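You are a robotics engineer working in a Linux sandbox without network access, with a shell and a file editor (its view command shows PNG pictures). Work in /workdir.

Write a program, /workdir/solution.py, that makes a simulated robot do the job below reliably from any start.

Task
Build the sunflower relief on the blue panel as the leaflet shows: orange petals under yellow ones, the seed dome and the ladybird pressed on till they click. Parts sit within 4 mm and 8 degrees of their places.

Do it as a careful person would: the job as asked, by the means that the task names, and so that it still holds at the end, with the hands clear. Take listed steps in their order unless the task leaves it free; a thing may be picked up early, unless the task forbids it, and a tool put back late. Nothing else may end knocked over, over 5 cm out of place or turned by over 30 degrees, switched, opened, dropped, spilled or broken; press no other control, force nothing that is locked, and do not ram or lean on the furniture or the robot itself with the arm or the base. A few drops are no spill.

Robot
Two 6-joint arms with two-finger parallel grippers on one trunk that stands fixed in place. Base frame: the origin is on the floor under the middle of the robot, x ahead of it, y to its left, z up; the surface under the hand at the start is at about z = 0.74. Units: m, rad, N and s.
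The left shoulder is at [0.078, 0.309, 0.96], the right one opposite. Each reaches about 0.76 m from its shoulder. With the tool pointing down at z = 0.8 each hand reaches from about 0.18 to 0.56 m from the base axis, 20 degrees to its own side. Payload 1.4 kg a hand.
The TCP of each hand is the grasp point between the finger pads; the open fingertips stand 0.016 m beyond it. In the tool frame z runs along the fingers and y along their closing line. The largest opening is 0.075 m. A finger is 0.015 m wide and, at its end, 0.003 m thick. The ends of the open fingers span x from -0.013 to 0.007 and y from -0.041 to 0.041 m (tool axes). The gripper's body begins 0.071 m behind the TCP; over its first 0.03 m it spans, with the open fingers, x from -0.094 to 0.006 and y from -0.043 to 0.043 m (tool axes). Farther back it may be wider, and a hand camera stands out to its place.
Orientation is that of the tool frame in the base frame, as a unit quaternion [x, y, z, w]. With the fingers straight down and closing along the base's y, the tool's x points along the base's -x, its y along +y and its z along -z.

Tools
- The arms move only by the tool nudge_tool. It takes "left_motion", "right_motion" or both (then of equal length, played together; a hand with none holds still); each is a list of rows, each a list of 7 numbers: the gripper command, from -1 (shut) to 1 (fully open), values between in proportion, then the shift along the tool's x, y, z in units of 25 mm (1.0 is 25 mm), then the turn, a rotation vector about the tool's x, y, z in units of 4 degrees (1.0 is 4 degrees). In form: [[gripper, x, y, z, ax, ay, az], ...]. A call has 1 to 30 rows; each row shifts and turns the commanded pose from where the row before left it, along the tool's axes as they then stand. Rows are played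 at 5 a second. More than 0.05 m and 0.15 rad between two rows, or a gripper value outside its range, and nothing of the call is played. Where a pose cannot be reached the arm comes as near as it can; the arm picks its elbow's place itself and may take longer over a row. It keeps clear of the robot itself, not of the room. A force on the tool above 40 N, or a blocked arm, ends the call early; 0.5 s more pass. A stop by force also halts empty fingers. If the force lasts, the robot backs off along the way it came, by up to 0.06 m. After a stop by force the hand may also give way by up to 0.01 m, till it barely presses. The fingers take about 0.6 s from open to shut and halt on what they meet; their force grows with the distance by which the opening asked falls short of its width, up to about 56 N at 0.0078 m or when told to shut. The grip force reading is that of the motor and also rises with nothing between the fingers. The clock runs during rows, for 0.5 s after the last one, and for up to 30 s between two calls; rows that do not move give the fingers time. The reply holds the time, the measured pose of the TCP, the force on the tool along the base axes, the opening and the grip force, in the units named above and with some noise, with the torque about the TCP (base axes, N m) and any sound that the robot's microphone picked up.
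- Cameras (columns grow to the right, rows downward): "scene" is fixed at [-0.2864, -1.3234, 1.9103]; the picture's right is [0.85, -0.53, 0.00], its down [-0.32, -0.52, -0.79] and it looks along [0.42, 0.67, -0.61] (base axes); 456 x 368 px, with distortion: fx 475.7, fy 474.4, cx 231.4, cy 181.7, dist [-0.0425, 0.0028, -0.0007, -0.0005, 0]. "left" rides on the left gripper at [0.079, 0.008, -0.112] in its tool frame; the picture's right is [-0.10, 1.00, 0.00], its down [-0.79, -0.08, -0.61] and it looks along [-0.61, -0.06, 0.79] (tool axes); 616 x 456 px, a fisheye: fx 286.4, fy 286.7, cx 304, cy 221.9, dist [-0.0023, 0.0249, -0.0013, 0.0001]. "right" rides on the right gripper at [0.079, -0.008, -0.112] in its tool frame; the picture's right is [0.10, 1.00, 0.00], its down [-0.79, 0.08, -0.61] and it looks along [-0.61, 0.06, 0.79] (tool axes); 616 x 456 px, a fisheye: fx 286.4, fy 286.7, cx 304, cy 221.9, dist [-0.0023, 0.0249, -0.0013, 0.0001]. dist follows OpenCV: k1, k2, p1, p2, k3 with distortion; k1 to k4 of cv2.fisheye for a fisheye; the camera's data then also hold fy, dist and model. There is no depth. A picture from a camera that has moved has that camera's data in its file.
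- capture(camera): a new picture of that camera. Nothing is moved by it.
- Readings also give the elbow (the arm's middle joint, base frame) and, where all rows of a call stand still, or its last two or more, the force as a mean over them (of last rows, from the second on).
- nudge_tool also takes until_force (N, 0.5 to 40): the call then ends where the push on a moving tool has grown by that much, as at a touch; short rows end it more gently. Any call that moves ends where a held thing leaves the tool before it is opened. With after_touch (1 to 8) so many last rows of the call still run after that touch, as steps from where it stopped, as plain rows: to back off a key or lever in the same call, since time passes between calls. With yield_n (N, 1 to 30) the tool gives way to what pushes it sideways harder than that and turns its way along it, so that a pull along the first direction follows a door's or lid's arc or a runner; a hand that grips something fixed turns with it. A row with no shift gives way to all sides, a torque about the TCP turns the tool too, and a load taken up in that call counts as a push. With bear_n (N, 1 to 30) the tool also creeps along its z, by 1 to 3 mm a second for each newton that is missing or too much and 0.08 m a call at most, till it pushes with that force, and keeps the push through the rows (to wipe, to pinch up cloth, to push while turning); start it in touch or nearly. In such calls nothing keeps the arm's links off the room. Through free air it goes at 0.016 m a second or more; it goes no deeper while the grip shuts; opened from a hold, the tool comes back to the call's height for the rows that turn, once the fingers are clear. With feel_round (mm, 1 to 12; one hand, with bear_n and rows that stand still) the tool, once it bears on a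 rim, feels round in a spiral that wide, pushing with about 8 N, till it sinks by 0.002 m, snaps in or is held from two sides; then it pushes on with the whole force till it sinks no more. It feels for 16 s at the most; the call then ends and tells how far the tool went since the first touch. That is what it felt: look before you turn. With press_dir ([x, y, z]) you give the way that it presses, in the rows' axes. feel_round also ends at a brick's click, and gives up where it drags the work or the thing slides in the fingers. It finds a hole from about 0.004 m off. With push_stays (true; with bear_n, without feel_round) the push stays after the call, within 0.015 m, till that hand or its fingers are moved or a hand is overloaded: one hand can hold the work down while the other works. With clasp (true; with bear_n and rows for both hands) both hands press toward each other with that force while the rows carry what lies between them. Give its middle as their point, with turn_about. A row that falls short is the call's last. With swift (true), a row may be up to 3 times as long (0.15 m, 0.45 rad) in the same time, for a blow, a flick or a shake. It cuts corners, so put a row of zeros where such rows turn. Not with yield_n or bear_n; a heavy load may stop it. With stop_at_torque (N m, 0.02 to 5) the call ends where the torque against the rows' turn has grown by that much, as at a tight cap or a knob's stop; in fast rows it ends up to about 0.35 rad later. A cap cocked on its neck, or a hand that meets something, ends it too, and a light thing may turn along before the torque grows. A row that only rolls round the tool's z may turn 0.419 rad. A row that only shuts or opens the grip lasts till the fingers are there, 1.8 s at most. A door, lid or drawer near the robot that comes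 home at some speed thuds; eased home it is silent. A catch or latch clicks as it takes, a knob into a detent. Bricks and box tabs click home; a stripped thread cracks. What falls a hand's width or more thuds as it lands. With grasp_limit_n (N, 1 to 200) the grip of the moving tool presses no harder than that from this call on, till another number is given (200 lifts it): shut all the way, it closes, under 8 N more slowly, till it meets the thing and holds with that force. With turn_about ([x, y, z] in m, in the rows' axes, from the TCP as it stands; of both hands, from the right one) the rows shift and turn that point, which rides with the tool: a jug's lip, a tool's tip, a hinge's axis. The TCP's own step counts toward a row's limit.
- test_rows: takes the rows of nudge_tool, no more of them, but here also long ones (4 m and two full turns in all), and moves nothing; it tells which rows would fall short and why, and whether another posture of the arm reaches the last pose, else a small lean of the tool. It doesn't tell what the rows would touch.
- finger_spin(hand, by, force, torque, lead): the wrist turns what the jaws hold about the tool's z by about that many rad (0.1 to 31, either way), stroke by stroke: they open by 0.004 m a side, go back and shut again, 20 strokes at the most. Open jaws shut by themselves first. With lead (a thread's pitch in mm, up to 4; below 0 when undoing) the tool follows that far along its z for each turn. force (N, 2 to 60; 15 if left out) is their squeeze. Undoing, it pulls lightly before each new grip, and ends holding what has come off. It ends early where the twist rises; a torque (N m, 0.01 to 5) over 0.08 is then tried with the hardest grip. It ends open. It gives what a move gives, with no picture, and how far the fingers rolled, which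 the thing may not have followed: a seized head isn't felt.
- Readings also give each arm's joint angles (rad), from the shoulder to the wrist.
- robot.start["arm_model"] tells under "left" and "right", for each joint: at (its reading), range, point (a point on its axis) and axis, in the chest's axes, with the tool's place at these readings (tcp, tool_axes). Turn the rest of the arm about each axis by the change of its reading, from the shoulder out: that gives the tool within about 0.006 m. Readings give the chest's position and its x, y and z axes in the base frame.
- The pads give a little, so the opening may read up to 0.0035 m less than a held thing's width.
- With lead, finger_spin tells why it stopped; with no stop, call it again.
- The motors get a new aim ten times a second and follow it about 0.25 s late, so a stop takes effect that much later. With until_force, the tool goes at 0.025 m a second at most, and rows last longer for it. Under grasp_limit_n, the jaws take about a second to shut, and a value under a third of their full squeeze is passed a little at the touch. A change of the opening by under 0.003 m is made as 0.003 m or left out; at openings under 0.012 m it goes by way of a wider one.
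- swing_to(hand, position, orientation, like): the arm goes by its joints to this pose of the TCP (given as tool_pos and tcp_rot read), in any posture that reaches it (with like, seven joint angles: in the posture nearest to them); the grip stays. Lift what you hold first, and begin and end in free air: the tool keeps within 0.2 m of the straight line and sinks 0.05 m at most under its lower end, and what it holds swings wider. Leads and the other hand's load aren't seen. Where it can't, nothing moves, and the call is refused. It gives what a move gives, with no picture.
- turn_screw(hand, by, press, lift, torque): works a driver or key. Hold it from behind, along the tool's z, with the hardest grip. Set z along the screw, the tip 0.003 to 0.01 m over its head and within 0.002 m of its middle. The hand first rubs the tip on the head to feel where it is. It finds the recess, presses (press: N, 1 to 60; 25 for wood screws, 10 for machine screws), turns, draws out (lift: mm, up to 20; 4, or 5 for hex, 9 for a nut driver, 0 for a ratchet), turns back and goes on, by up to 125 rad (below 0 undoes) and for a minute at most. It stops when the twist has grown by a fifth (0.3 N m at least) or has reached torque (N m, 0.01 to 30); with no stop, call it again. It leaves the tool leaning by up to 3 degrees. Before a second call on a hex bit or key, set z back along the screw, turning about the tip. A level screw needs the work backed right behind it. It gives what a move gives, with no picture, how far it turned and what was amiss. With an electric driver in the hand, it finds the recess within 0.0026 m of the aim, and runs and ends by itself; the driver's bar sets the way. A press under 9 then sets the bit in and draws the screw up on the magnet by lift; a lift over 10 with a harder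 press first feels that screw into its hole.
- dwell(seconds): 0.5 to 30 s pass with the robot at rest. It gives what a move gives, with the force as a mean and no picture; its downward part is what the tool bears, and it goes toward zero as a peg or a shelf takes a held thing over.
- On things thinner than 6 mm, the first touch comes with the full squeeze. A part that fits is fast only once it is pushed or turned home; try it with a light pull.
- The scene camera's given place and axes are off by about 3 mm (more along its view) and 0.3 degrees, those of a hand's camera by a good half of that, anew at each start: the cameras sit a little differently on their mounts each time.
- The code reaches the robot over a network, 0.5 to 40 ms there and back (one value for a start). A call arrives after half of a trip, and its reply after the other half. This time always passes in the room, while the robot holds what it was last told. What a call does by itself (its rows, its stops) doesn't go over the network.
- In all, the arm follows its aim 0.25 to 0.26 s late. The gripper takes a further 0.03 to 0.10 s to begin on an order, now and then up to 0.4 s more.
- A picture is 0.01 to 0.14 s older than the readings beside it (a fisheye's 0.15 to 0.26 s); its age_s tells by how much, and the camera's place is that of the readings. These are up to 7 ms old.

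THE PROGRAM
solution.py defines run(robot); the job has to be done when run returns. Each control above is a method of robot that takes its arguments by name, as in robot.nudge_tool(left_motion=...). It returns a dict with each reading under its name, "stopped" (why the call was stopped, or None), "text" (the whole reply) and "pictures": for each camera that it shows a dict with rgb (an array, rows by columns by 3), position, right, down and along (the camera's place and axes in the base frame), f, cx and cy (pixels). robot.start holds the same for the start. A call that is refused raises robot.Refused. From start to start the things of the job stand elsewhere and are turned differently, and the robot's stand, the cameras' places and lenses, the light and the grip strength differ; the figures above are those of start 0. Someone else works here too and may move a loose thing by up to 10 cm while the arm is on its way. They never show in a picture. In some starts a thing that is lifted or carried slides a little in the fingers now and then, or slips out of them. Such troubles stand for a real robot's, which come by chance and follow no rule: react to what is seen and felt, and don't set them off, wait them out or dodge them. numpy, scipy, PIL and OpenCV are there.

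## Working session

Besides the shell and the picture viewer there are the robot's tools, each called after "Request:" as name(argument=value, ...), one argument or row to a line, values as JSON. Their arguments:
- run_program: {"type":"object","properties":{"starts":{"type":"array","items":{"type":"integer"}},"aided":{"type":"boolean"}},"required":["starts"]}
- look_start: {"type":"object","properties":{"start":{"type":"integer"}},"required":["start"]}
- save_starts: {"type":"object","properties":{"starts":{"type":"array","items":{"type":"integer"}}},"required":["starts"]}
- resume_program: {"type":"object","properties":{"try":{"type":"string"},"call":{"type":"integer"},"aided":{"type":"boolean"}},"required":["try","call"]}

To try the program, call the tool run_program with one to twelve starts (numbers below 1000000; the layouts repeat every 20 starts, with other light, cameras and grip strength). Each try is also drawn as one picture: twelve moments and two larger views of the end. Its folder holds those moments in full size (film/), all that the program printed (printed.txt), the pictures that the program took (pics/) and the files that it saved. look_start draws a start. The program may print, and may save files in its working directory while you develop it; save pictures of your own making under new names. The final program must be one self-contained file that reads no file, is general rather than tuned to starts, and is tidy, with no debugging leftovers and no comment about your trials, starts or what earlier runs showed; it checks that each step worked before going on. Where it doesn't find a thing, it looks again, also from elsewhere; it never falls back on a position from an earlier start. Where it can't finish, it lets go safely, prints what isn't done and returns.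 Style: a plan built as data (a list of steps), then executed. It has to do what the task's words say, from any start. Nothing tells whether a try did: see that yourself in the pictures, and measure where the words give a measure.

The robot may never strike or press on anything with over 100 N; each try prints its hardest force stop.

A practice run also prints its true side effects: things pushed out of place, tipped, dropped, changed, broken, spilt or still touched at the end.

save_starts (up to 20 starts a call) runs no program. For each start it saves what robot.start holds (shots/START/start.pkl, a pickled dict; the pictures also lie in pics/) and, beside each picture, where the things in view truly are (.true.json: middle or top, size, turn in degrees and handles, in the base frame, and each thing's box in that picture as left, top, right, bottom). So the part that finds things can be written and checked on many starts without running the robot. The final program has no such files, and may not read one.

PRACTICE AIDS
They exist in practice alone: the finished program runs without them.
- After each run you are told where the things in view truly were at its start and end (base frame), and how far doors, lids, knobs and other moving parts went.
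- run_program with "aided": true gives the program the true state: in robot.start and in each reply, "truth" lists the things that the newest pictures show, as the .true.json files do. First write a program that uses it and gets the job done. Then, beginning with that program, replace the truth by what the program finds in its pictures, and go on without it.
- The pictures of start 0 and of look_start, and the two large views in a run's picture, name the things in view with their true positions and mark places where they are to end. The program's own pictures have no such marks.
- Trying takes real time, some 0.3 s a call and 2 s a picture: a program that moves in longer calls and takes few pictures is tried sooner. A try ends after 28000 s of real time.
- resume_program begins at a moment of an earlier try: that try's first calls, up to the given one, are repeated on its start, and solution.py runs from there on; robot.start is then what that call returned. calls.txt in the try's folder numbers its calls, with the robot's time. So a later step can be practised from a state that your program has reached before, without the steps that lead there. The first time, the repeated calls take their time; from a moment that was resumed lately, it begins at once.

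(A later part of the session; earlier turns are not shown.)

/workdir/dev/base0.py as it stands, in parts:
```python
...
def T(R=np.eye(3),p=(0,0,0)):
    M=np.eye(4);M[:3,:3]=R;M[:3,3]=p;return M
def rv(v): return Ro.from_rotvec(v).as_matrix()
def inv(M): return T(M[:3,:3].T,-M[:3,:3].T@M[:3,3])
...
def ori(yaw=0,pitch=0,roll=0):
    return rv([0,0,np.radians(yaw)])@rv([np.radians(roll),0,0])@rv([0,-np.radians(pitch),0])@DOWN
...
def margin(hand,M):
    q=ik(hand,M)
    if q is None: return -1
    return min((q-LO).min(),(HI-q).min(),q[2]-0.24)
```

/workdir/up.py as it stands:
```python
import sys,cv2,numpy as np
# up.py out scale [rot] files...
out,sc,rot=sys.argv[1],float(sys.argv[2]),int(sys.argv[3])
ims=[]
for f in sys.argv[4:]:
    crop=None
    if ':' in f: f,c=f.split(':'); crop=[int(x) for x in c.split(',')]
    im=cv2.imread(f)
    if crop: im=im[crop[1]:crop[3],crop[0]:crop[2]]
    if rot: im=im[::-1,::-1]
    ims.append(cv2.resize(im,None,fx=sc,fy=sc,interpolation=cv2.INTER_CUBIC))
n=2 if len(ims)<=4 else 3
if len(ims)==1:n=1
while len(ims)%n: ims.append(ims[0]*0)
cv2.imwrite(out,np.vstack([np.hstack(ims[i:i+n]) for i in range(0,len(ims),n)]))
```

```bash
cd /workdir; cat >> dev/base0.py <<'E'
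class Arm:
    def __init__(s,robot,hand):
        s.robot=robot;s.hand=hand;s.r=robot.start;s.cmd=s.pose();s.grip=1
    def pose(s): return T(Ro.from_quat(s.r[s.hand+'_tcp_rot']).as_matrix(),s.r[s.hand+'_tool_pos'])
    def rows(s,A,B,step=0.03,turn=0.14):
        w=Ro.from_matrix(A[:3,:3].T@B[:3,:3]).as_rotvec()
        n=max(1,int(np.ceil(max(np.linalg.norm(B[:3,3]-A[:3,3])/step,np.linalg.norm(w)/turn))))
        out=[];P=A
        for i in range(1,n+1):
            Q=T(A[:3,:3]@rv(w*i/n),A[:3,3]+(B[:3,3]-A[:3,3])*i/n);D=inv(P)@Q;P=Q
            out.append([float(s.grip),*map(float,D[:3,3]/0.025),*map(float,np.degrees(Ro.from_matrix(D[:3,:3]).as_rotvec())/4)])
        return out
    def line(s,*Ms,step=0.03,**kw):
        rows=[]
        for M in Ms: rows+=s.rows(s.cmd,M,step); s.cmd=M
        for i in range(0,len(rows),30):
            s.r=s.robot.nudge_tool(**{s.hand+'_motion':rows[i:i+30]},**kw)
            if s.r['stopped']: print('stopped',s.r['stopped']); break
        return s.r
    def swing(s,M):
        s.r=s.robot.swing_to(hand=s.hand,position=list(map(float,M[:3,3])),orientation=list(map(float,Ro.from_matrix(M[:3,:3]).as_quat())));s.cmd=M
    def look(s):
        s.r=s.robot.dwell(seconds=.5)
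        return s.r,s.robot.capture(camera=s.hand)
E
cat dev/base0.py > solution.py; cat >> solution.py <<'E'
def run(robot):
    log=[]
    tr=[t for t in robot.start['truth'] if 'panel' in t['name']][0]
    c=np.array(tr['centre']); a=np.radians(tr['yaw']+90); Rz=rv([0,0,a])
    A=Arm(robot,'right')
    def go(p,yaw=0,pitch=0,roll=0):
        P=Rz@np.array([p[0],p[1],0])+[c[0],c[1],p[2]]
        M=T(ori(yaw,pitch,roll),P)
        if margin('right',M)<0.05: print('skip',p,yaw,pitch); return
        U=A.cmd.copy();U[2,3]=max(U[2,3],.84);V=M.copy();V[2,3]=max(V[2,3],.84)
        A.line(U); A.swing(V); A.line(M)
        log.append(A.look())
    robot.swing_to(hand='left',position=[0.25,0.35,0.95],orientation=[0,1,0,0])
    for x,y,z,yaw,p in [(0.05,0,.92,0,0),(0.05,0,.90,0,-15),(0.0,0,.88,0,-20),(-0.05,0,.86,0,-20),(-0.08,0,.82,0,-20),(-0.1,0,.80,0,0),(-0.06,0.04,.80,0,10),(-0.06,-0.05,.80,0,10),(-0.06,0,.80,0,25),(-0.04,0,.81,0,0),(0.02,-0.03,.82,0,10),(0.03,-0.04,.82,0,25),(0.03,0,.83,0,0),(0.08,0,.83,0,0),(0.11,0,.83,0,10),(0.12,0,.83,0,25),(0.13,0,.83,0,38),
        (0.06,0.05,.83,80,0),(0.06,0.07,.83,80,25),(0.06,0.07,.83,100,38),(0.09,0.06,.83,50,35),(0.05,0,.86,90,-20),(-0.08,0.03,.83,90,-10),(-0.08,0.05,.80,90,25),(-0.08,0.05,.80,90,38),(0,0,.88,0,0),
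        (0.06,-0.05,.83,-70,0),(0.06,-0.07,.83,-70,25),(0.06,-0.07,.83,-80,38),(0.11,-0.05,.83,-40,35),(0.05,0,.86,-80,-20),(-0.08,-0.03,.83,-80,-10),(-0.08,-0.05,.80,-70,25),(-0.02,-0.12,.80,-70,35),
        (0,-0.2,.86,0,0),(0.0,-0.25,.82,0,0),(0.08,-0.25,.82,0,20),(-0.05,-0.25,.82,0,0),(0,0,.9,0,0),(0,0.17,.83,0,0),(-0.07,0.17,.81,0,0),(0.06,0.17,.81,0,25)]:
        go((x,y,z),yaw,p)
    pickle.dump((robot.start,log),open('log.pkl','wb'))
E
```

```text
(no output)
```

Request:
run_program(
  starts=[6,16,8,5],
  aided=true,
)

```text
start 6: the program ran to its end; ended at 144 s after 206 calls; force stops 0; side effects: none; picture: runs/005_start6/film.png
truly, at the start (base frame, m): blue relief panel middle [0.362, -0.175, 0.763], turned -88.0 degrees; orange petal middle [0.235, -0.012, 0.745], turned 2.0 degrees; orange petal middle [0.372, 0.038, 0.745], turned -173.0 degrees; orange petal middle [0.329, 0.21, 0.744], turned 89.0 degrees; orange petal middle [0.241, 0.136, 0.744], turned 152.0 degrees; orange petal middle [0.546, 0.124, 0.744], turned 92.0 degrees; orange petal middle [0.467, 0.121, 0.745], turned -3.0 degrees; yellow petal middle [0.257, 0.056, 0.745], turned -179.0 degrees; yellow petal middle [0.234, 0.257, 0.744], turned -2.0 degrees; yellow petal middle [0.373, -0.016, 0.745], turned 2.0 degrees; yellow petal middle [0.364, 0.114, 0.744], turned -141.0 degrees; yellow petal middle [0.494, 0.002, 0.744], turned -26.0 degrees; yellow petal middle [0.414, 0.206, 0.744], turned -155.0 degrees; green leaf middle [0.224, -0.409, 0.744], turned 55.0 degrees; green leaf middle [0.605, -0.413, 0.744], turned -80.0 degrees; flower stem middle [0.252, -0.329, 0.744], turned -88.0 degrees
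truly, at the end (base frame, m): blue relief panel middle [0.362, -0.175, 0.763], turned -88.0 degrees; orange petal middle [0.235, -0.012, 0.745], turned 2.0 degrees; orange petal middle [0.372, 0.038, 0.745], turned -173.0 degrees; orange petal middle [0.329, 0.21, 0.744], turned 89.0 degrees; orange petal middle [0.241, 0.136, 0.744], turned 152.0 degrees; orange petal middle [0.546, 0.124, 0.744], turned 92.0 degrees; orange petal middle [0.467, 0.121, 0.745], turned -3.0 degrees; yellow petal middle [0.257, 0.056, 0.745], turned -179.0 degrees; yellow petal middle [0.234, 0.257, 0.744], turned -2.0 degrees; yellow petal middle [0.373, -0.016, 0.745], turned 2.0 degrees; yellow petal middle [0.364, 0.114, 0.744], turned -141.0 degrees; yellow petal middle [0.494, 0.002, 0.744], turned -26.0 degrees; yellow petal middle [0.414, 0.206, 0.744], turned -155.0 degrees; green leaf middle [0.224, -0.409, 0.744], turned 55.0 degrees; green leaf middle [0.605, -0.413, 0.744], turned -80.0 degrees; flower stem middle [0.252, -0.329, 0.744], turned -88.0 degrees
skip (0.05, 0, 0.9) 0 -15

start 16: the program ran to its end; ended at 148 s after 211 calls; force stops 0; side effects: none; picture: runs/005_start16/film.png
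truly, at the start (base frame, m): blue relief panel middle [0.334, -0.234, 0.763], turned -90.0 degrees; orange petal middle [0.271, -0.068, 0.745], turned 1.0 degrees; orange petal middle [0.412, 0.007, 0.745], turned -162.0 degrees; orange petal middle [0.314, 0.117, 0.745], turned 168.0 degrees; orange petal middle [0.227, 0.055, 0.745], turned 8.0 degrees; orange petal middle [0.505, -0.078, 0.744], turned -5.0 degrees; orange petal middle [0.408, 0.134, 0.744], turned 73.0 degrees; yellow petal middle [0.292, -0.016, 0.745], turned 179.0 degrees; yellow petal middle [0.322, 0.184, 0.744], turned 173.0 degrees; yellow petal middle [0.57, 0.035, 0.744], turned -52.0 degrees; yellow petal middle [0.213, 0.181, 0.744], turned -50.0 degrees; yellow petal middle [0.375, -0.088, 0.744], turned 3.0 degrees; yellow petal middle [0.673, 0.024, 0.744], turned -170.0 degrees; green leaf middle [0.192, -0.484, 0.744], turned -77.0 degrees; green leaf middle [0.286, -0.575, 0.744], turned -166.0 degrees; flower stem middle [0.407, -0.397, 0.744], turned -95.0 degrees
truly, at the end (base frame, m): blue relief panel middle [0.334, -0.234, 0.763], turned -90.0 degrees; orange petal middle [0.271, -0.068, 0.745], turned 1.0 degrees; orange petal middle [0.412, 0.007, 0.745], turned -162.0 degrees; orange petal middle [0.314, 0.117, 0.745], turned 168.0 degrees; orange petal middle [0.227, 0.055, 0.745], turned 8.0 degrees; orange petal middle [0.505, -0.078, 0.744], turned -5.0 degrees; orange petal middle [0.408, 0.134, 0.744], turned 73.0 degrees; yellow petal middle [0.292, -0.016, 0.745], turned 179.0 degrees; yellow petal middle [0.322, 0.184, 0.744], turned 173.0 degrees; yellow petal middle [0.57, 0.035, 0.744], turned -52.0 degrees; yellow petal middle [0.213, 0.181,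 0.744], turned -50.0 degrees; yellow petal middle [0.375, -0.088, 0.744], turned 3.0 degrees; yellow petal middle [0.673, 0.024, 0.744], turned -170.0 degrees; green leaf middle [0.192, -0.484, 0.744], turned -77.0 degrees; green leaf middle [0.286, -0.575, 0.744], turned -166.0 degrees; flower stem middle [0.407, -0.397, 0.744], turned -95.0 degrees

start 8: the program ran to its end; ended at 150 s after 206 calls; force stops 0; side effects: none; picture: runs/005_start8/film.png
truly, at the start (base frame, m): blue relief panel middle [0.364, -0.119, 0.763], turned -91.0 degrees; orange petal middle [0.222, 0.032, 0.745], turned 2.0 degrees; orange petal middle [0.594, 0.108, 0.744], turned 168.0 degrees; orange petal middle [0.256, 0.275, 0.744], turned -21.0 degrees; orange petal middle [0.233, 0.205, 0.745], turned 11.0 degrees; orange petal middle [0.464, 0.111, 0.744], turned -3.0 degrees; orange petal middle [0.628, 0.186, 0.744], turned -161.0 degrees; yellow petal middle [0.215, 0.13, 0.745], turned 170.0 degrees; yellow petal middle [0.313, 0.136, 0.744], turned -83.0 degrees; yellow petal middle [0.349, 0.025, 0.745], turned -1.0 degrees; yellow petal middle [0.423, 0.285, 0.744], turned -157.0 degrees; yellow petal middle [0.525, 0.027, 0.745], turned 3.0 degrees; yellow petal middle [0.501, 0.202, 0.745], turned -163.0 degrees; green leaf middle [0.498, -0.372, 0.744], turned 92.0 degrees; green leaf middle [0.334, -0.45, 0.744], turned -18.0 degrees; flower stem middle [0.265, -0.315, 0.744], turned 153.0 degrees
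truly, at the end (base frame, m): blue relief panel middle [0.364, -0.119, 0.763], turned -91.0 degrees; orange petal middle [0.222, 0.032, 0.745], turned 2.0 degrees; orange petal middle [0.594, 0.108, 0.744], turned 168.0 degrees; orange petal middle [0.256, 0.275, 0.744], turned -21.0 degrees; orange petal middle [0.233, 0.205, 0.745], turned 11.0 degrees; orange petal middle [0.464, 0.111, 0.744], turned -3.0 degrees; orange petal middle [0.628, 0.186, 0.744], turned -161.0 degrees; yellow petal middle [0.215, 0.13, 0.745], turned 170.0 degrees; yellow petal middle [0.313, 0.136, 0.744], turned -83.0 degrees; yellow petal middle [0.349, 0.025, 0.745], turned -1.0 degrees; yellow petal middle [0.423, 0.285, 0.744], turned -157.0 degrees; yellow petal middle [0.525, 0.027, 0.745], turned 3.0 degrees; yellow petal middle [0.501, 0.202, 0.745], turned -163.0 degrees; green leaf middle [0.498, -0.372, 0.744], turned 92.0 degrees; green leaf middle [0.334, -0.45, 0.744], turned -18.0 degrees; flower stem middle [0.265, -0.315, 0.744], turned 153.0 degrees
skip (0.05, 0, 0.9) 0 -15

start 5: the program ran to its end; ended at 143 s after 206 calls; force stops 0; side effects: none; picture: runs/005_start5/film.png
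truly, at the start (base frame, m): blue relief panel middle [0.389, -0.234, 0.763], turned -91.0 degrees; orange petal middle [0.252, -0.041, 0.744], turned -112.0 degrees; orange petal middle [0.558, 0.19, 0.744], turned 151.0 degrees; orange petal middle [0.251, 0.2, 0.744], turned 159.0 degrees; orange petal middle [0.259, 0.045, 0.745], turned -2.0 degrees; orange petal middle [0.457, -0.006, 0.745], turned 177.0 degrees; orange petal middle [0.408, 0.104, 0.744], turned -173.0 degrees; yellow petal middle [0.357, 0.043, 0.744], turned 5.0 degrees; yellow petal middle [0.239, 0.117, 0.744], turned 13.0 degrees; yellow petal middle [0.353, -0.056, 0.744], turned 110.0 degrees; yellow petal middle [0.43, 0.175, 0.744], turned 167.0 degrees; yellow petal middle [0.442, -0.088, 0.744], turned 1.0 degrees; yellow petal middle [0.569, 0.061, 0.744], turned -61.0 degrees; green leaf middle [0.276, -0.464, 0.744], turned -14.0 degrees; green leaf middle [0.304, -0.534, 0.744], turned 178.0 degrees; flower stem middle [0.266, -0.382, 0.744], turned -96.0 degrees
truly, at the end (base frame, m): blue relief panel middle [0.389, -0.234, 0.763], turned -91.0 degrees; orange petal middle [0.252, -0.041, 0.744], turned -112.0 degrees; orange petal middle [0.558, 0.19, 0.744], turned 151.0 degrees; orange petal middle [0.251, 0.2, 0.744], turned 159.0 degrees; orange petal middle [0.259, 0.045, 0.745], turned -2.0 degrees; orange petal middle [0.457, -0.006, 0.745], turned 177.0 degrees; orange petal middle [0.408, 0.104, 0.744], turned -173.0 degrees; yellow petal middle [0.357, 0.043, 0.744], turned 5.0 degrees; yellow petal middle [0.239, 0.117, 0.744], turned 13.0 degrees; yellow petal middle [0.353, -0.056, 0.744], turned 110.0 degrees; yellow petal middle [0.43, 0.175, 0.744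], turned 167.0 degrees; yellow petal middle [0.442, -0.088, 0.744], turned 1.0 degrees; yellow petal middle [0.569, 0.061, 0.744], turned -61.0 degrees; green leaf middle [0.276, -0.464, 0.744], turned -14.0 degrees; green leaf middle [0.304, -0.534, 0.744], turned 178.0 degrees; flower stem middle [0.34, -0.417, 0.744], turned -94.0 degrees
skip (0.05, 0, 0.9) 0 -15
```

```bash
ls /workdir/runs
```

```text
002_start1
003_start6
004_start6
005_start16
005_start5
005_start6
005_start8
```

```bash
cd /workdir; python3 - <<'E'
import pickle,cv2,numpy as np
for s in [16,8,5]:
    st,L=pickle.load(open(f'runs/005_start{s}/log.pkl','rb'))
    for i,(r,k) in enumerate(L): cv2.imwrite(f'v/d{s}_{i}.png',k['pictures']['right']['rgb'][...,::-1])
st,L=pickle.load(open(f'runs/005_start16/log.pkl','rb'))
ims=[cv2.putText(cv2.resize(k['pictures']['right']['rgb'][:330,:,::-1],None,fx=.5,fy=.5,interpolation=cv2.INTER_AREA),str(i),(5,20),0,.7,(255,255,255),2) for i,(r,k) in enumerate(L)]
cv2.imwrite('v/a.png',np.vstack([np.hstack(ims[i:i+6]) for i in range(0,42,6)]))
E
```

```text
(no output)
```

View /workdir/v/a.png

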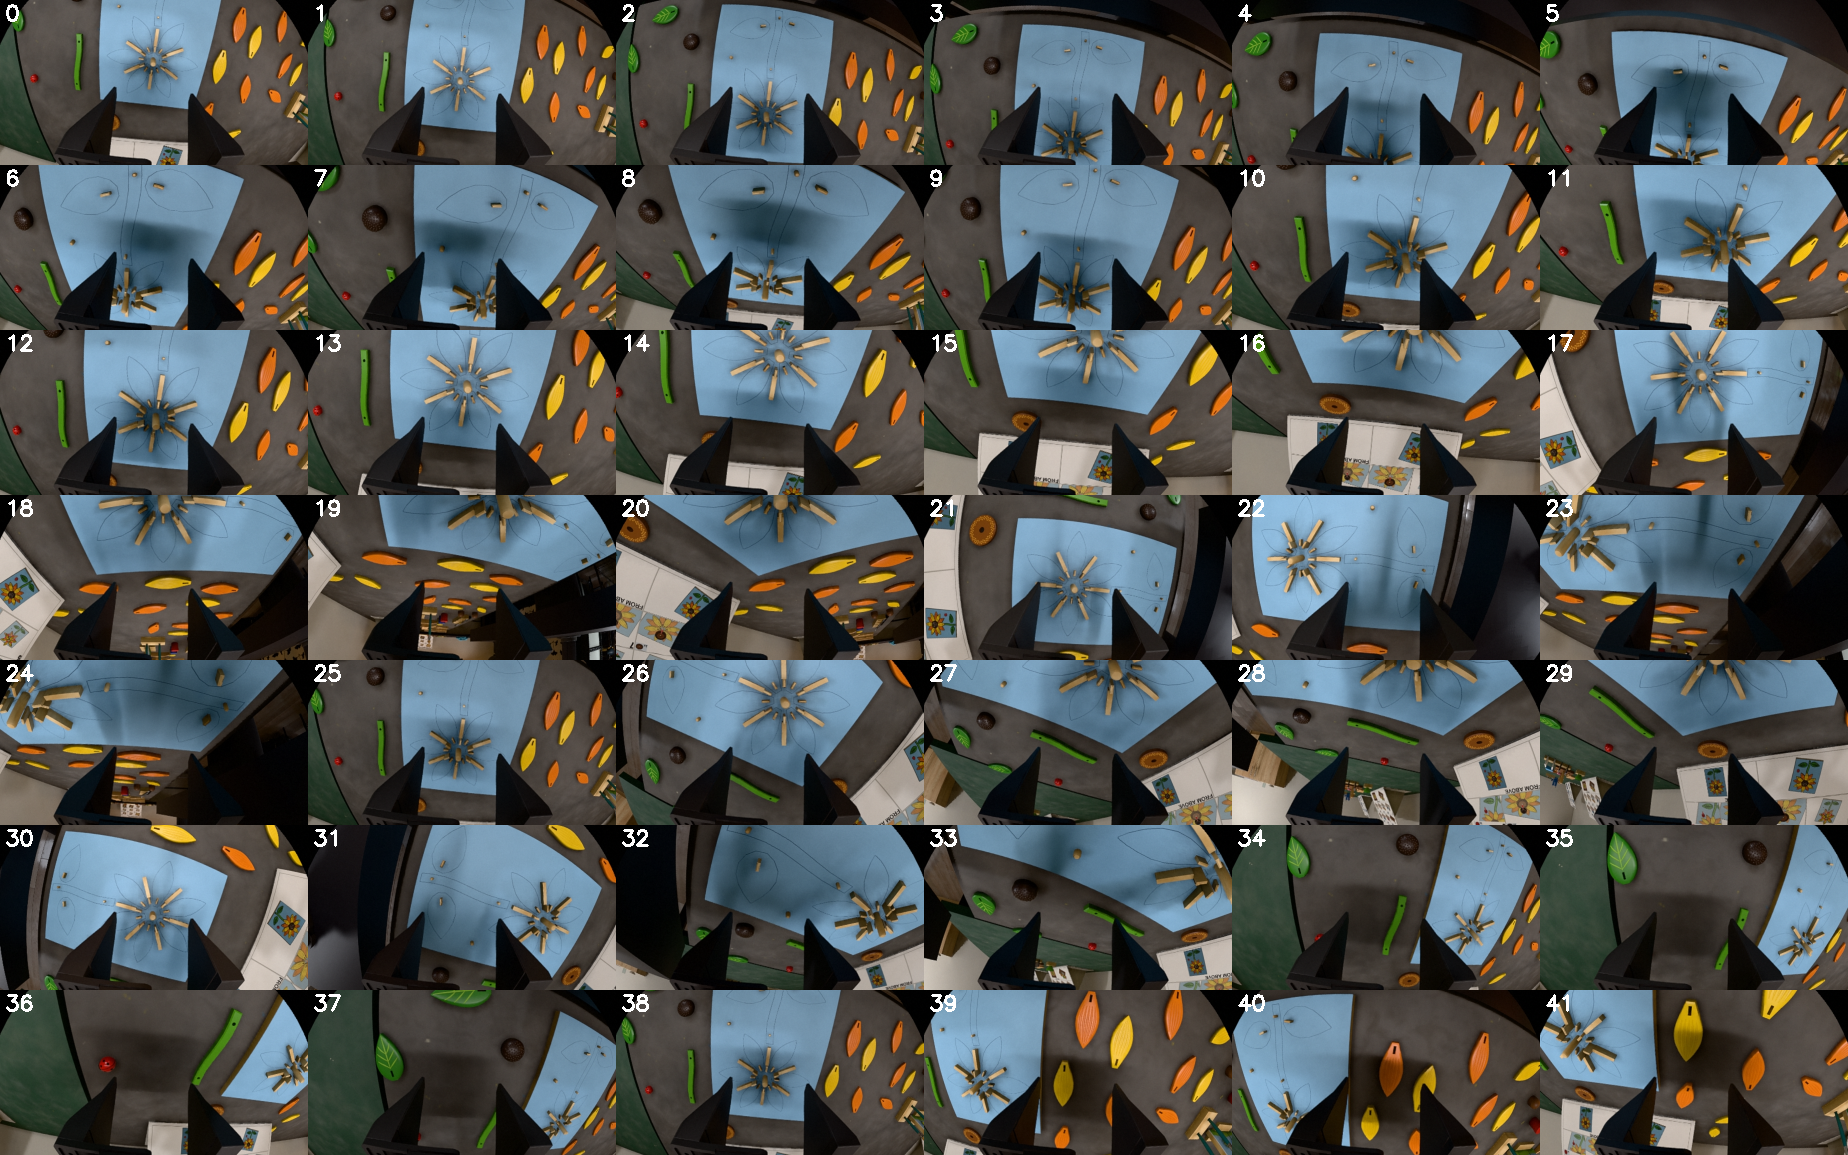

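```bash
cd /workdir; python3 up.py v/a.png 3.6 1 v/d16_24.png:0,0,250,170 v/d16_11.png:240,70,490,240 v/d16_33.png:366,10,616,180 v/d16_8.png:190,0,440,170  ; python3 up.py v/b.png 3.6 1 v/d16_41.png:150,0,400,170 v/d16_40.png:200,70,450,240 v/d16_36.png:170,90,420,260 v/d16_33.png:80,30,330,200
```

```text
(no output)
```

View /workdir/v/a.png

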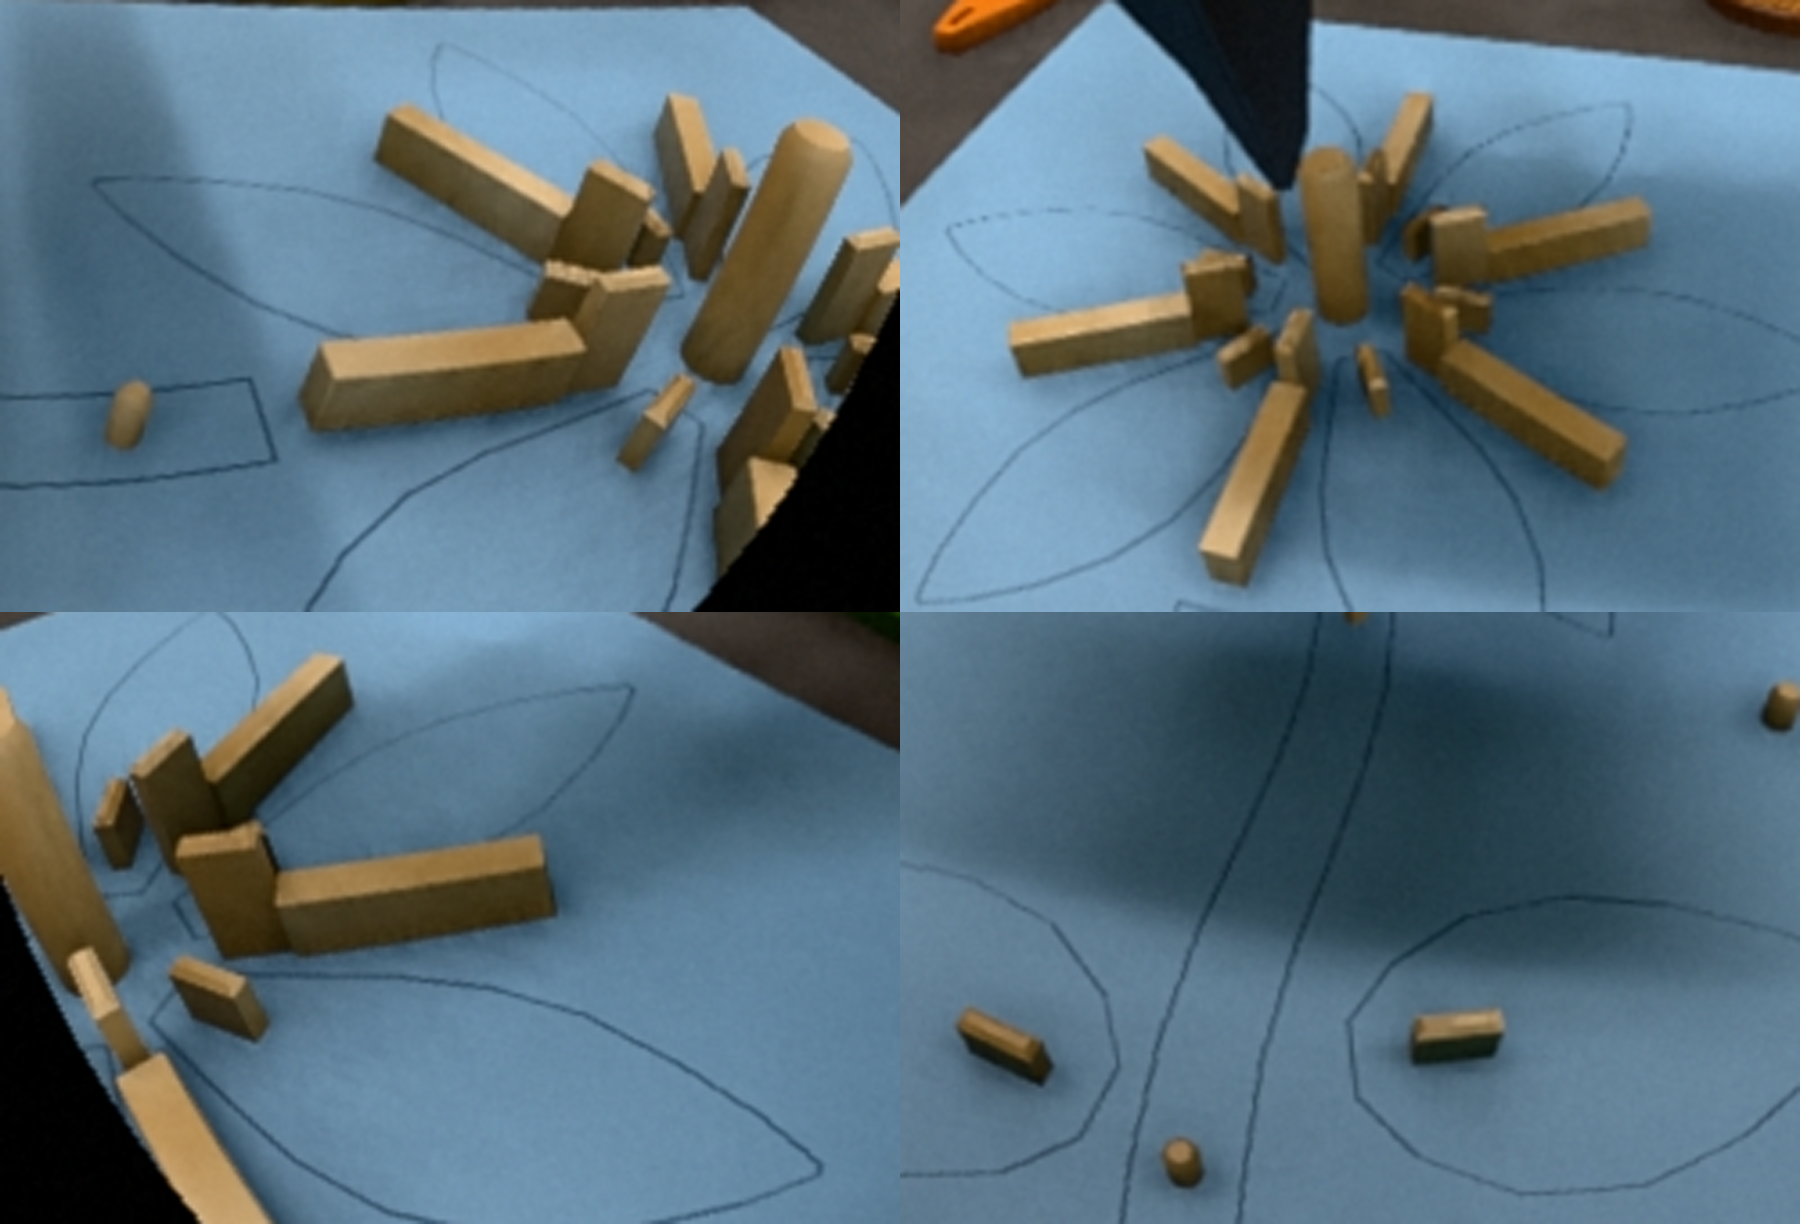

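View /workdir/v/b.png

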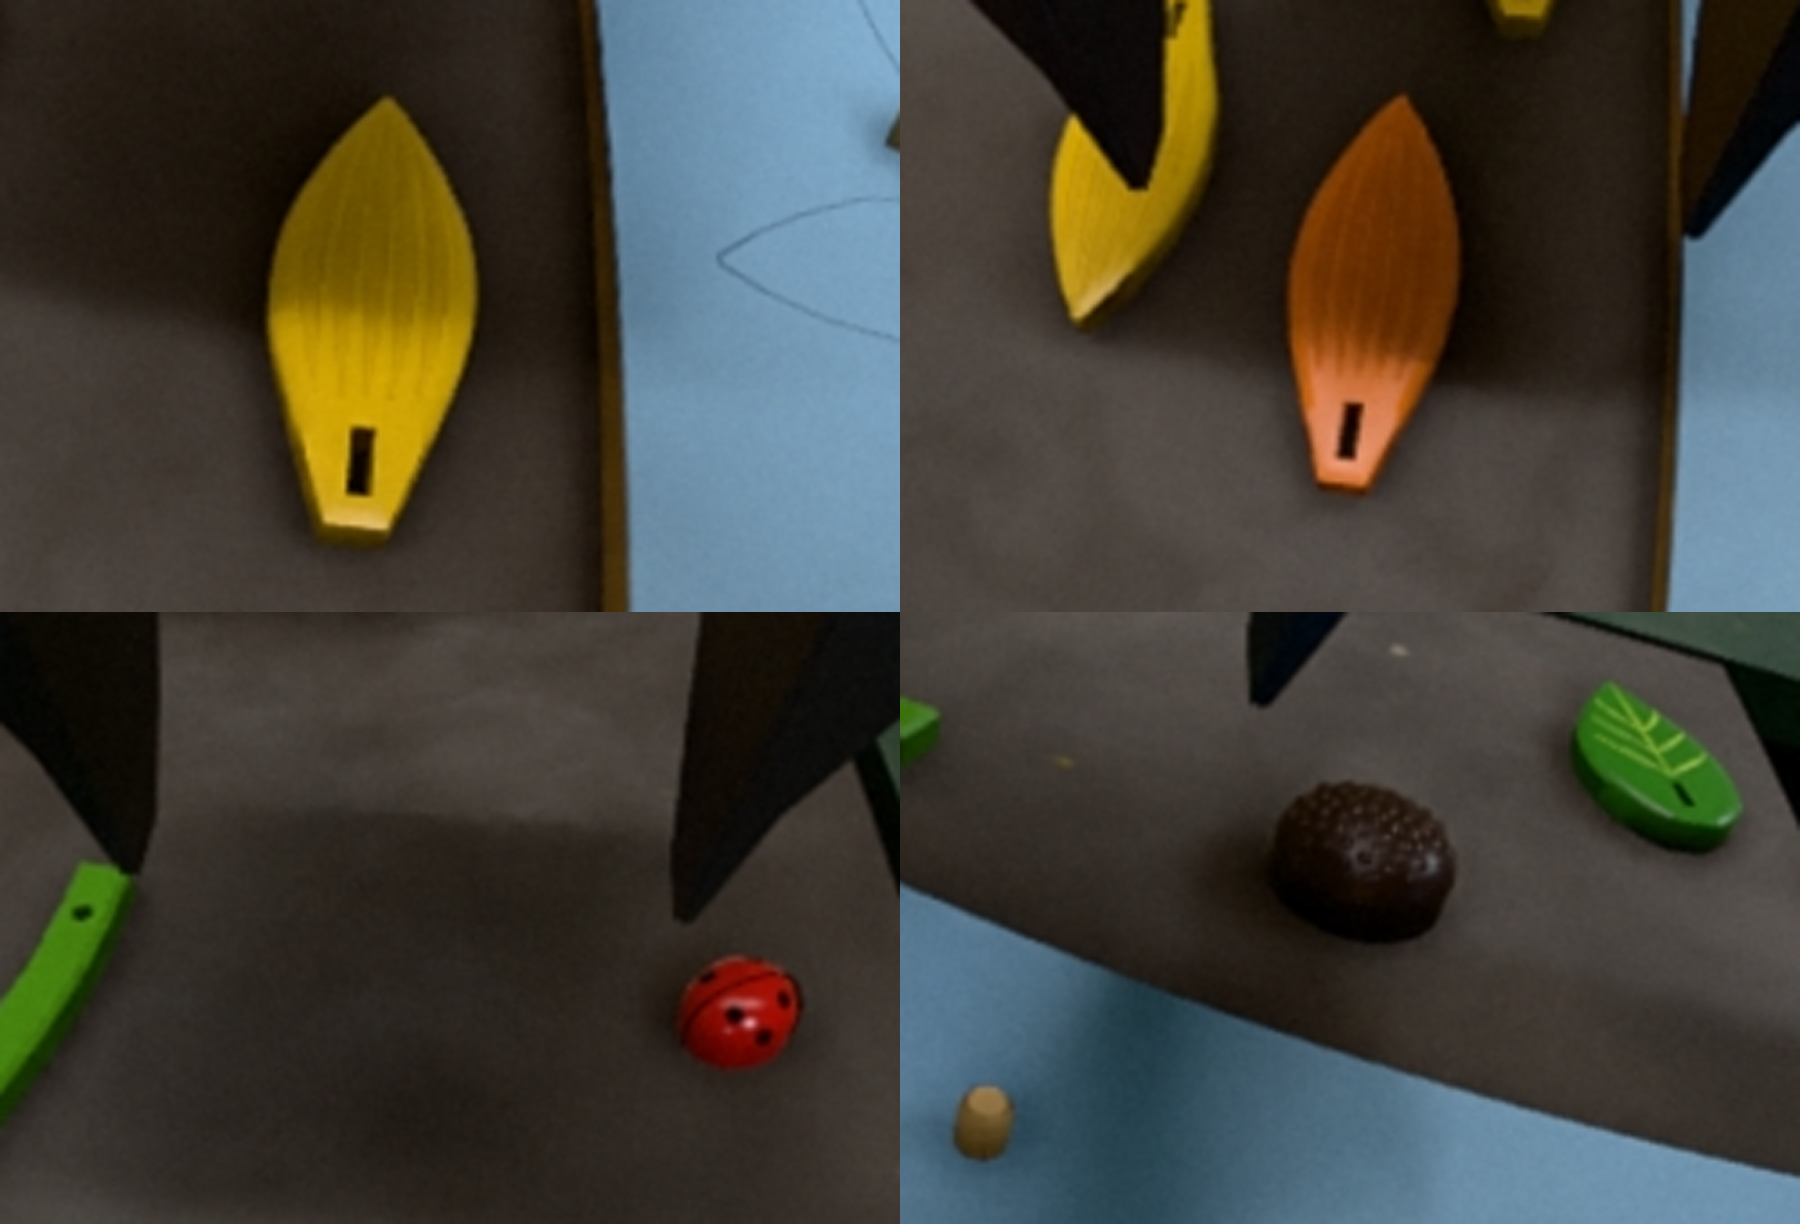

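```bash
cd /workdir; cat > dev/vis0.py <<'E'
import sys; sys.path.insert(0,'/workdir/dev')
from base0 import *
import cv2
from scipy.optimize import least_squares
from scipy import ndimage as ndi
np.set_printoptions(precision=2,suppress=True,linewidth=170)
def campose(p):
    R=Ro.from_matrix(np.c_[p['right'],p['down'],p['along']]).as_matrix(); return T(R,p['position'])
def proj(p,X):
    r=np.hypot(X[...,0],X[...,1])+1e-12; th=np.arctan2(r,X[...,2]); k=p['dist']; t2=th*th
    s=th*(1+t2*(k[0]+t2*(k[1]+t2*(k[2]+t2*k[3]))))/r
    return np.stack([p['f']*s*X[...,0]+p['cx'],p['fy']*s*X[...,1]+p['cy']],-1)
def rays(p,uv):
    x=(uv[...,0]-p['cx'])/p['f'];y=(uv[...,1]-p['cy'])/p['fy'];d=np.hypot(x,y)+1e-12;th=d.copy();k=p['dist']
    for _ in range(8):
        t2=th*th; th=d/(1+t2*(k[0]+t2*(k[1]+t2*(k[2]+t2*k[3]))))
    return np.stack([np.sin(th)*x/d,np.sin(th)*y/d,np.cos(th)],-1)
def tf(M,X): return X@M[:3,:3].T+M[:3,3]
def ex(v): return T(rv(v[3:]),v[:3])
def samp(im,uv):
    sh=uv.shape[:-1]; u=uv.reshape(-1,2).astype(np.float32); n=len(u); w=1024; pad=(-n)%w
    u=np.vstack([u,np.zeros((pad,2),np.float32)]).reshape(-1,w,2)
    o=cv2.remap(im,u,None,cv2.INTER_CUBIC,borderMode=cv2.BORDER_CONSTANT)
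    return o.reshape(-1,*im.shape[2:])[:n].reshape(*sh,*im.shape[2:])
def okmask(p):
    m=np.ones(p['rgb'].shape[:2],np.uint8)
    cv2.fillPoly(m,[np.array([[222,165],[242,165],[232,295],[362,300],[362,178],[385,178],[485,300],[430,456],[170,456],[105,300]])],0)
    v,u=np.mgrid[:456,:616]; m[np.hypot(u-p['cx'],v-p['cy'])>325]=0; m[:3]=0;m[:,:3]=0;m[:,-3:]=0;m[-3:]=0
    return m
def load(s,run='005'):
    st,L=pickle.load(open(f'/workdir/runs/{run}_start{s}/log.pkl','rb'))
    tr=[t for t in st['truth'] if 'panel' in t['name']][0]
    P=T(rv([0,0,np.radians(tr['yaw']+90)]),[*tr['centre'][:2],0.748])
    return st,P,[(r,k['pictures']['right']) for r,k in L]
def poly_samples(V,step,closed=True):
    V=np.array(V,float);X=[];D=[]
    for i in range(len(V) if closed else len(V)-1):
        a,b=V[i],V[(i+1)%len(V)];l=np.linalg.norm(b-a);n=max(1,int(round(l/step)))
        for t in (np.arange(n)+.5)/n: X.append(a+(b-a)*t);D.append((b-a)/l)
    return np.array(X),np.array(D)
E
cat > dev/cal1.py <<'E'
from vis0 import *
X,D=poly_samples([[.155,.11,0],[-.155,.11,0],[-.155,-.11,0],[.155,-.11,0]],0.004)
out={}
for s in [16,6,8,5]:
    st,P,L=load(s)
    for i,(r,p) in enumerate(L):
        im=cv2.GaussianBlur(p['rgb'].astype(np.float32),(0,0),.7); ok=okmask(p)
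        ch=np.clip((im[...,2]-im[...,0])/(im.sum(-1)+15)/0.1,0,1)*np.clip((im[...,2]-.9*im[...,1])/3+.5,0,1)
        M0=inv(campose(p))@P; M=M0.copy()
        for R in [45,30,20,10,5,3,3]:
            uv=proj(p,tf(M,X)); t=proj(p,tf(M,X+D*1e-4))-uv; t/=np.linalg.norm(t,axis=1)[:,None]; n=np.c_[-t[:,1],t[:,0]]
            o=np.arange(-R-2,R+2.01,.5); U=uv[:,None]+o[None,:,None]*n[:,None]
            f=samp(ch if R>5 else im[...,2],U); k=samp(ok.astype(np.float32),U)
            g=(f[:,:-4]-f[:,4:])*(k[:,:-4]>.99)*(k[:,4:]>.99); j=g.argmax(1); a=np.arange(len(g)); jj=np.clip(j,1,g.shape[1]-2)
            good=(g[a,j]>(.3 if R>5 else 10))&(j==jj)&(k[:,len(o)//2]>.99)
            off=o[2+jj]+.25*(g[a,jj-1]-g[a,jj+1])/(g[a,jj-1]-2*g[a,jj]+g[a,jj+1]-1e-9)
            Z=(uv+off[:,None]*n)[good]
            def res(v):
                Mn=ex(v)@M; E=Mn@inv(M0)
                return np.r_[((proj(p,tf(Mn,X[good]))-Z)*n[good]).sum(1),E[:3,3]/0.01*R/3,Ro.from_matrix(E[:3,:3]).as_rotvec()/0.05*R/3]
            q=least_squares(res,np.zeros(6),loss='cauchy',f_scale=R/5,x_scale=.01); M=ex(q.x)@M
        E=inv(M0)@M; C=P@inv(M); C0=campose(p)
        print(s,i,good.sum(),'%.2f'%np.median(abs(q.fun)),(C[:3,3]-C0[:3,3])*1e3,np.degrees(Ro.from_matrix(C[:3,:3]@C0[:3,:3].T).as_rotvec())) if s in(16,) or i%5==0 else 0
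        out[s,i]=M
pickle.dump(out,open('/workdir/dev/poses1.pkl','wb'))
E
cd dev; python3 cal1.py
```

```text
16 0 138 0.05 [11.95 -5.4  -3.12] [-0.39  3.3   2.14]
16 1 139 0.05 [13.17 -5.09 -3.27] [0.1  3.09 2.05]
16 2 147 0.05 [13.3  -5.88 -3.13] [0.13 2.95 1.7 ]
16 3 125 0.05 [13.83 -4.89 -3.31] [-0.08  2.93  1.76]
16 4 115 0.05 [13.82 -5.49 -2.89] [-0.19  2.82  1.72]
16 5 114 0.05 [12.79 -8.73 -3.43] [-0.61  3.07  1.82]
16 6 96 0.03 [11.84 -3.93 -4.8 ] [-3.19  3.11  1.97]
16 7 104 0.06 [10.94 -0.   -0.24] [-1.84  3.44  2.06]
16 8 142 0.05 [10.87 -8.95 -4.76] [-1.96  3.27  1.93]
16 9 96 0.03 [11.83 -0.57 -2.37] [-2.09  3.22  2.1 ]
16 10 119 0.05 [11.16 -5.55 -2.76] [-0.52  3.5   2.14]
16 11 117 0.05 [ 9.69 -5.31 -4.  ] [-1.01  3.54  2.05]
16 12 122 0.05 [12.1  -7.02 -2.56] [-0.6   3.33  1.89]
16 13 117 0.05 [11.92 -5.46 -2.5 ] [-0.57  3.4   2.13]
16 14 115 0.05 [10.77 -6.19 -2.69] [-0.72  3.52  2.14]
16 15 116 0.05 [ 9.67 -8.23 -3.83] [-1.3   3.56  1.79]
16 16 104 0.06 [ 9.2  -8.4  -4.93] [-1.79  3.61  1.59]
16 17 139 0.04 [13.64  1.57 -6.11] [-1.82  3.09  2.03]
16 18 132 0.06 [10.24  2.26 -5.74] [-1.77  2.4   1.85]
16 19 130 0.04 [ 7.3   5.09 -6.2 ] [-0.81  2.    1.67]
16 20 112 0.03 [ 0.73 -1.02 -0.43] [-3.17  1.46  0.07]
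16 21 185 0.08 [11.14  1.88 -6.25] [-1.66  2.75  1.82]
16 22 144 0.06 [15.34  1.17 -5.63] [-2.57  2.62  2.01]
16 23 115 0.08 [10.11  1.81 -6.41] [-1.83  2.08  1.95]
16 24 120 0.10 [ 8.4   3.33 -6.56] [-1.12  1.87  1.62]
16 25 134 0.05 [12.02 -6.21 -2.88] [-0.54  3.16  2.08]
16 26 144 0.06 [ 2.66 -4.68 -5.94] [0.49 3.19 2.03]
16 27 122 0.06 [ 0.36 -7.57 -4.98] [-0.25  4.14  1.73]
16 28 117 0.05 [-0.2  -8.87 -5.27] [-0.75  4.56  1.3 ]
16 29 101 0.04 [ 5.8  -5.58 -3.71] [-1.71  4.88  1.27]
16 30 194 0.05 [ 4.56 -3.45 -8.25] [0.61 2.24 1.88]
16 31 170 0.04 [ 4.12 -2.98 -7.08] [0.95 2.63 1.97]
16 32 115 0.05 [  0.82 -10.32  -6.95] [-0.8   3.83  1.87]
16 33 109 0.04 [ 1.07 -5.85 -4.49] [-0.07  4.66  1.4 ]
16 34 149 0.06 [12.44 -0.28 -4.06] [1.81 2.91 2.11]
16 35 127 0.06 [13.18  0.66 -4.99] [2.35 2.76 2.07]
16 36 121 0.06 [ 3.36  0.77 -3.81] [1.26 2.44 1.15]
16 37 163 0.07 [12.83  1.22 -5.23] [2.66 2.5  1.95]
16 38 138 0.05 [12.36 -6.4  -3.36] [-0.39  3.16  1.97]
16 39 107 0.05 [11.84 -9.34 -3.96] [-2.11  2.54  2.3 ]
16 40 147 0.05 [ 15.14 -11.03  -5.21] [-2.5   2.33  1.9 ]
16 41 96 0.05 [ 10.67 -12.28  -4.97] [-3.36  2.74  2.21]
6 0 139 0.04 [5.31 3.2  2.04] [ 0.2   2.75 -4.03]
6 5 108 0.06 [3.38 0.63 0.27] [-0.61  2.68 -3.93]
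6 10 125 0.05 [-0.02  2.46 -0.95] [ 1.78  2.98 -3.08]
6 15 110 0.06 [-0.29 -0.25 -3.47] [ 2.26  3.07 -2.49]
6 20 176 0.06 [-1.81 -9.2  -1.15] [-0.91  1.25 -4.37]
6 25 141 0.05 [13.55 -0.02  0.39] [ 0.62  2.51 -4.06]
6 30 172 0.07 [15.58 -2.6  -0.57] [ 0.47  3.14 -4.15]
6 35 114 0.06 [-0.24  9.9  -2.17] [ 3.77  2.13 -3.79]
6 40 107 0.07 [ 1.73 -2.62 -3.41] [-0.11  2.49 -3.06]
8 0 138 0.04 [ 2.37 -2.89 -3.38] [ 1.31 -0.39  0.42]
8 5 113 0.04 [ 1.89 -0.42 -3.64] [ 0.11 -0.05  0.66]
8 10 127 0.07 [ 0.72 -3.8  -1.84] [ 0.87 -0.31  1.02]
8 15 104 0.04 [-0.01 -4.94 -1.76] [ 0.49 -0.22  1.34]
8 20 201 0.05 [-0.5   0.64 -7.74] [ 1.15  0.11 -0.08]
8 25 144 0.05 [-0.99 -3.91 -0.39] [ 1.02 -0.75  0.49]
8 30 172 0.05 [-1.07 -5.   -0.46] [ 1.   -0.81  0.36]
8 35 119 0.06 [-1.08 -2.87 -2.46] [ 1.11 -1.24  0.67]
8 40 95 0.06 [-0.07 -3.56 -4.13] [0.37 0.17 1.12]
5 0 140 0.05 [ 0.62 -3.75 -3.85] [ 1.36 -0.55  1.44]
5 5 121 0.05 [-0.35 -0.75 -3.67] [ 0.31 -0.26  1.7 ]
5 10 128 0.05 [-0.66 -2.96 -3.  ] [ 0.55 -0.59  2.18]
5 15 104 0.06 [-1.11 -4.08 -2.66] [-0.01 -0.35  2.08]
5 20 201 0.05 [-0.03 -0.63 -6.93] [1.44 0.05 1.12]
5 25 146 0.06 [-2.55 -2.13 -0.26] [ 1.23 -0.84  1.51]
5 30 173 0.05 [-2.95 -1.79  0.04] [ 1.25 -1.36  1.51]
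5 35 120 0.06 [-1.49 -3.41 -5.29] [ 0.47 -1.43  1.63]
5 40 98 0.06 [-0.73 -3.34 -2.68] [0.26 0.35 1.95]
```

```bash
cd /workdir/dev; cat > cal2.py <<'E'
from vis0 import *
poses=pickle.load(open(sys.argv[1],'rb'))
S=5000 # px per m
gx,gy=np.meshgrid((np.arange(1650)-825)/S,(600-np.arange(1200))/S); G=np.stack([gx,gy,0*gx],-1).astype(np.float32)
acc=0;ws=0
for s in [16,8,5]:
    st,P,L=load(s)
    for i,(r,p) in enumerate(L):
        if len(L)==41 and i not in (0,1,2,3,4,12,16,20,21,24,25,29,30) or len(L)==42 and i not in (0,1,2,3,4,5,13,17,21,22,25,26,30,31): continue
        M=poses[s,i]; Y=tf(M,G); uv=proj(p,Y).astype(np.float32)
        im=p['rgb'].astype(np.float32)
        w=cv2.remap(okmask(p).astype(np.float32),uv,None,1)*(np.linalg.norm(Y,axis=-1)/.2)**-4
        acc=acc+cv2.remap(im,uv,None,cv2.INTER_CUBIC)*w[...,None]; ws=ws+w
A=acc/(ws[...,None]+1e-9); np.save('ortho.npy',A.astype(np.float32))
A=np.clip(A*1.3,0,255).astype(np.uint8)[...,::-1].copy()
for x in range(-150,160,50): cv2.putText(A,str(x),(825+x*5-10,20),0,.5,(255,255,255)); cv2.line(A,(825+x*5,25),(825+x*5,50),(255,255,255))
for y in range(-100,110,50): cv2.putText(A,str(y),(2,600-y*5),0,.5,(255,255,255)); cv2.line(A,(25,600-y*5),(50,600-y*5),(255,255,255))
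cv2.imwrite('../v/a.png',A)
E
python3 cal2.py poses1.pkl
```

```text
(no output)
```

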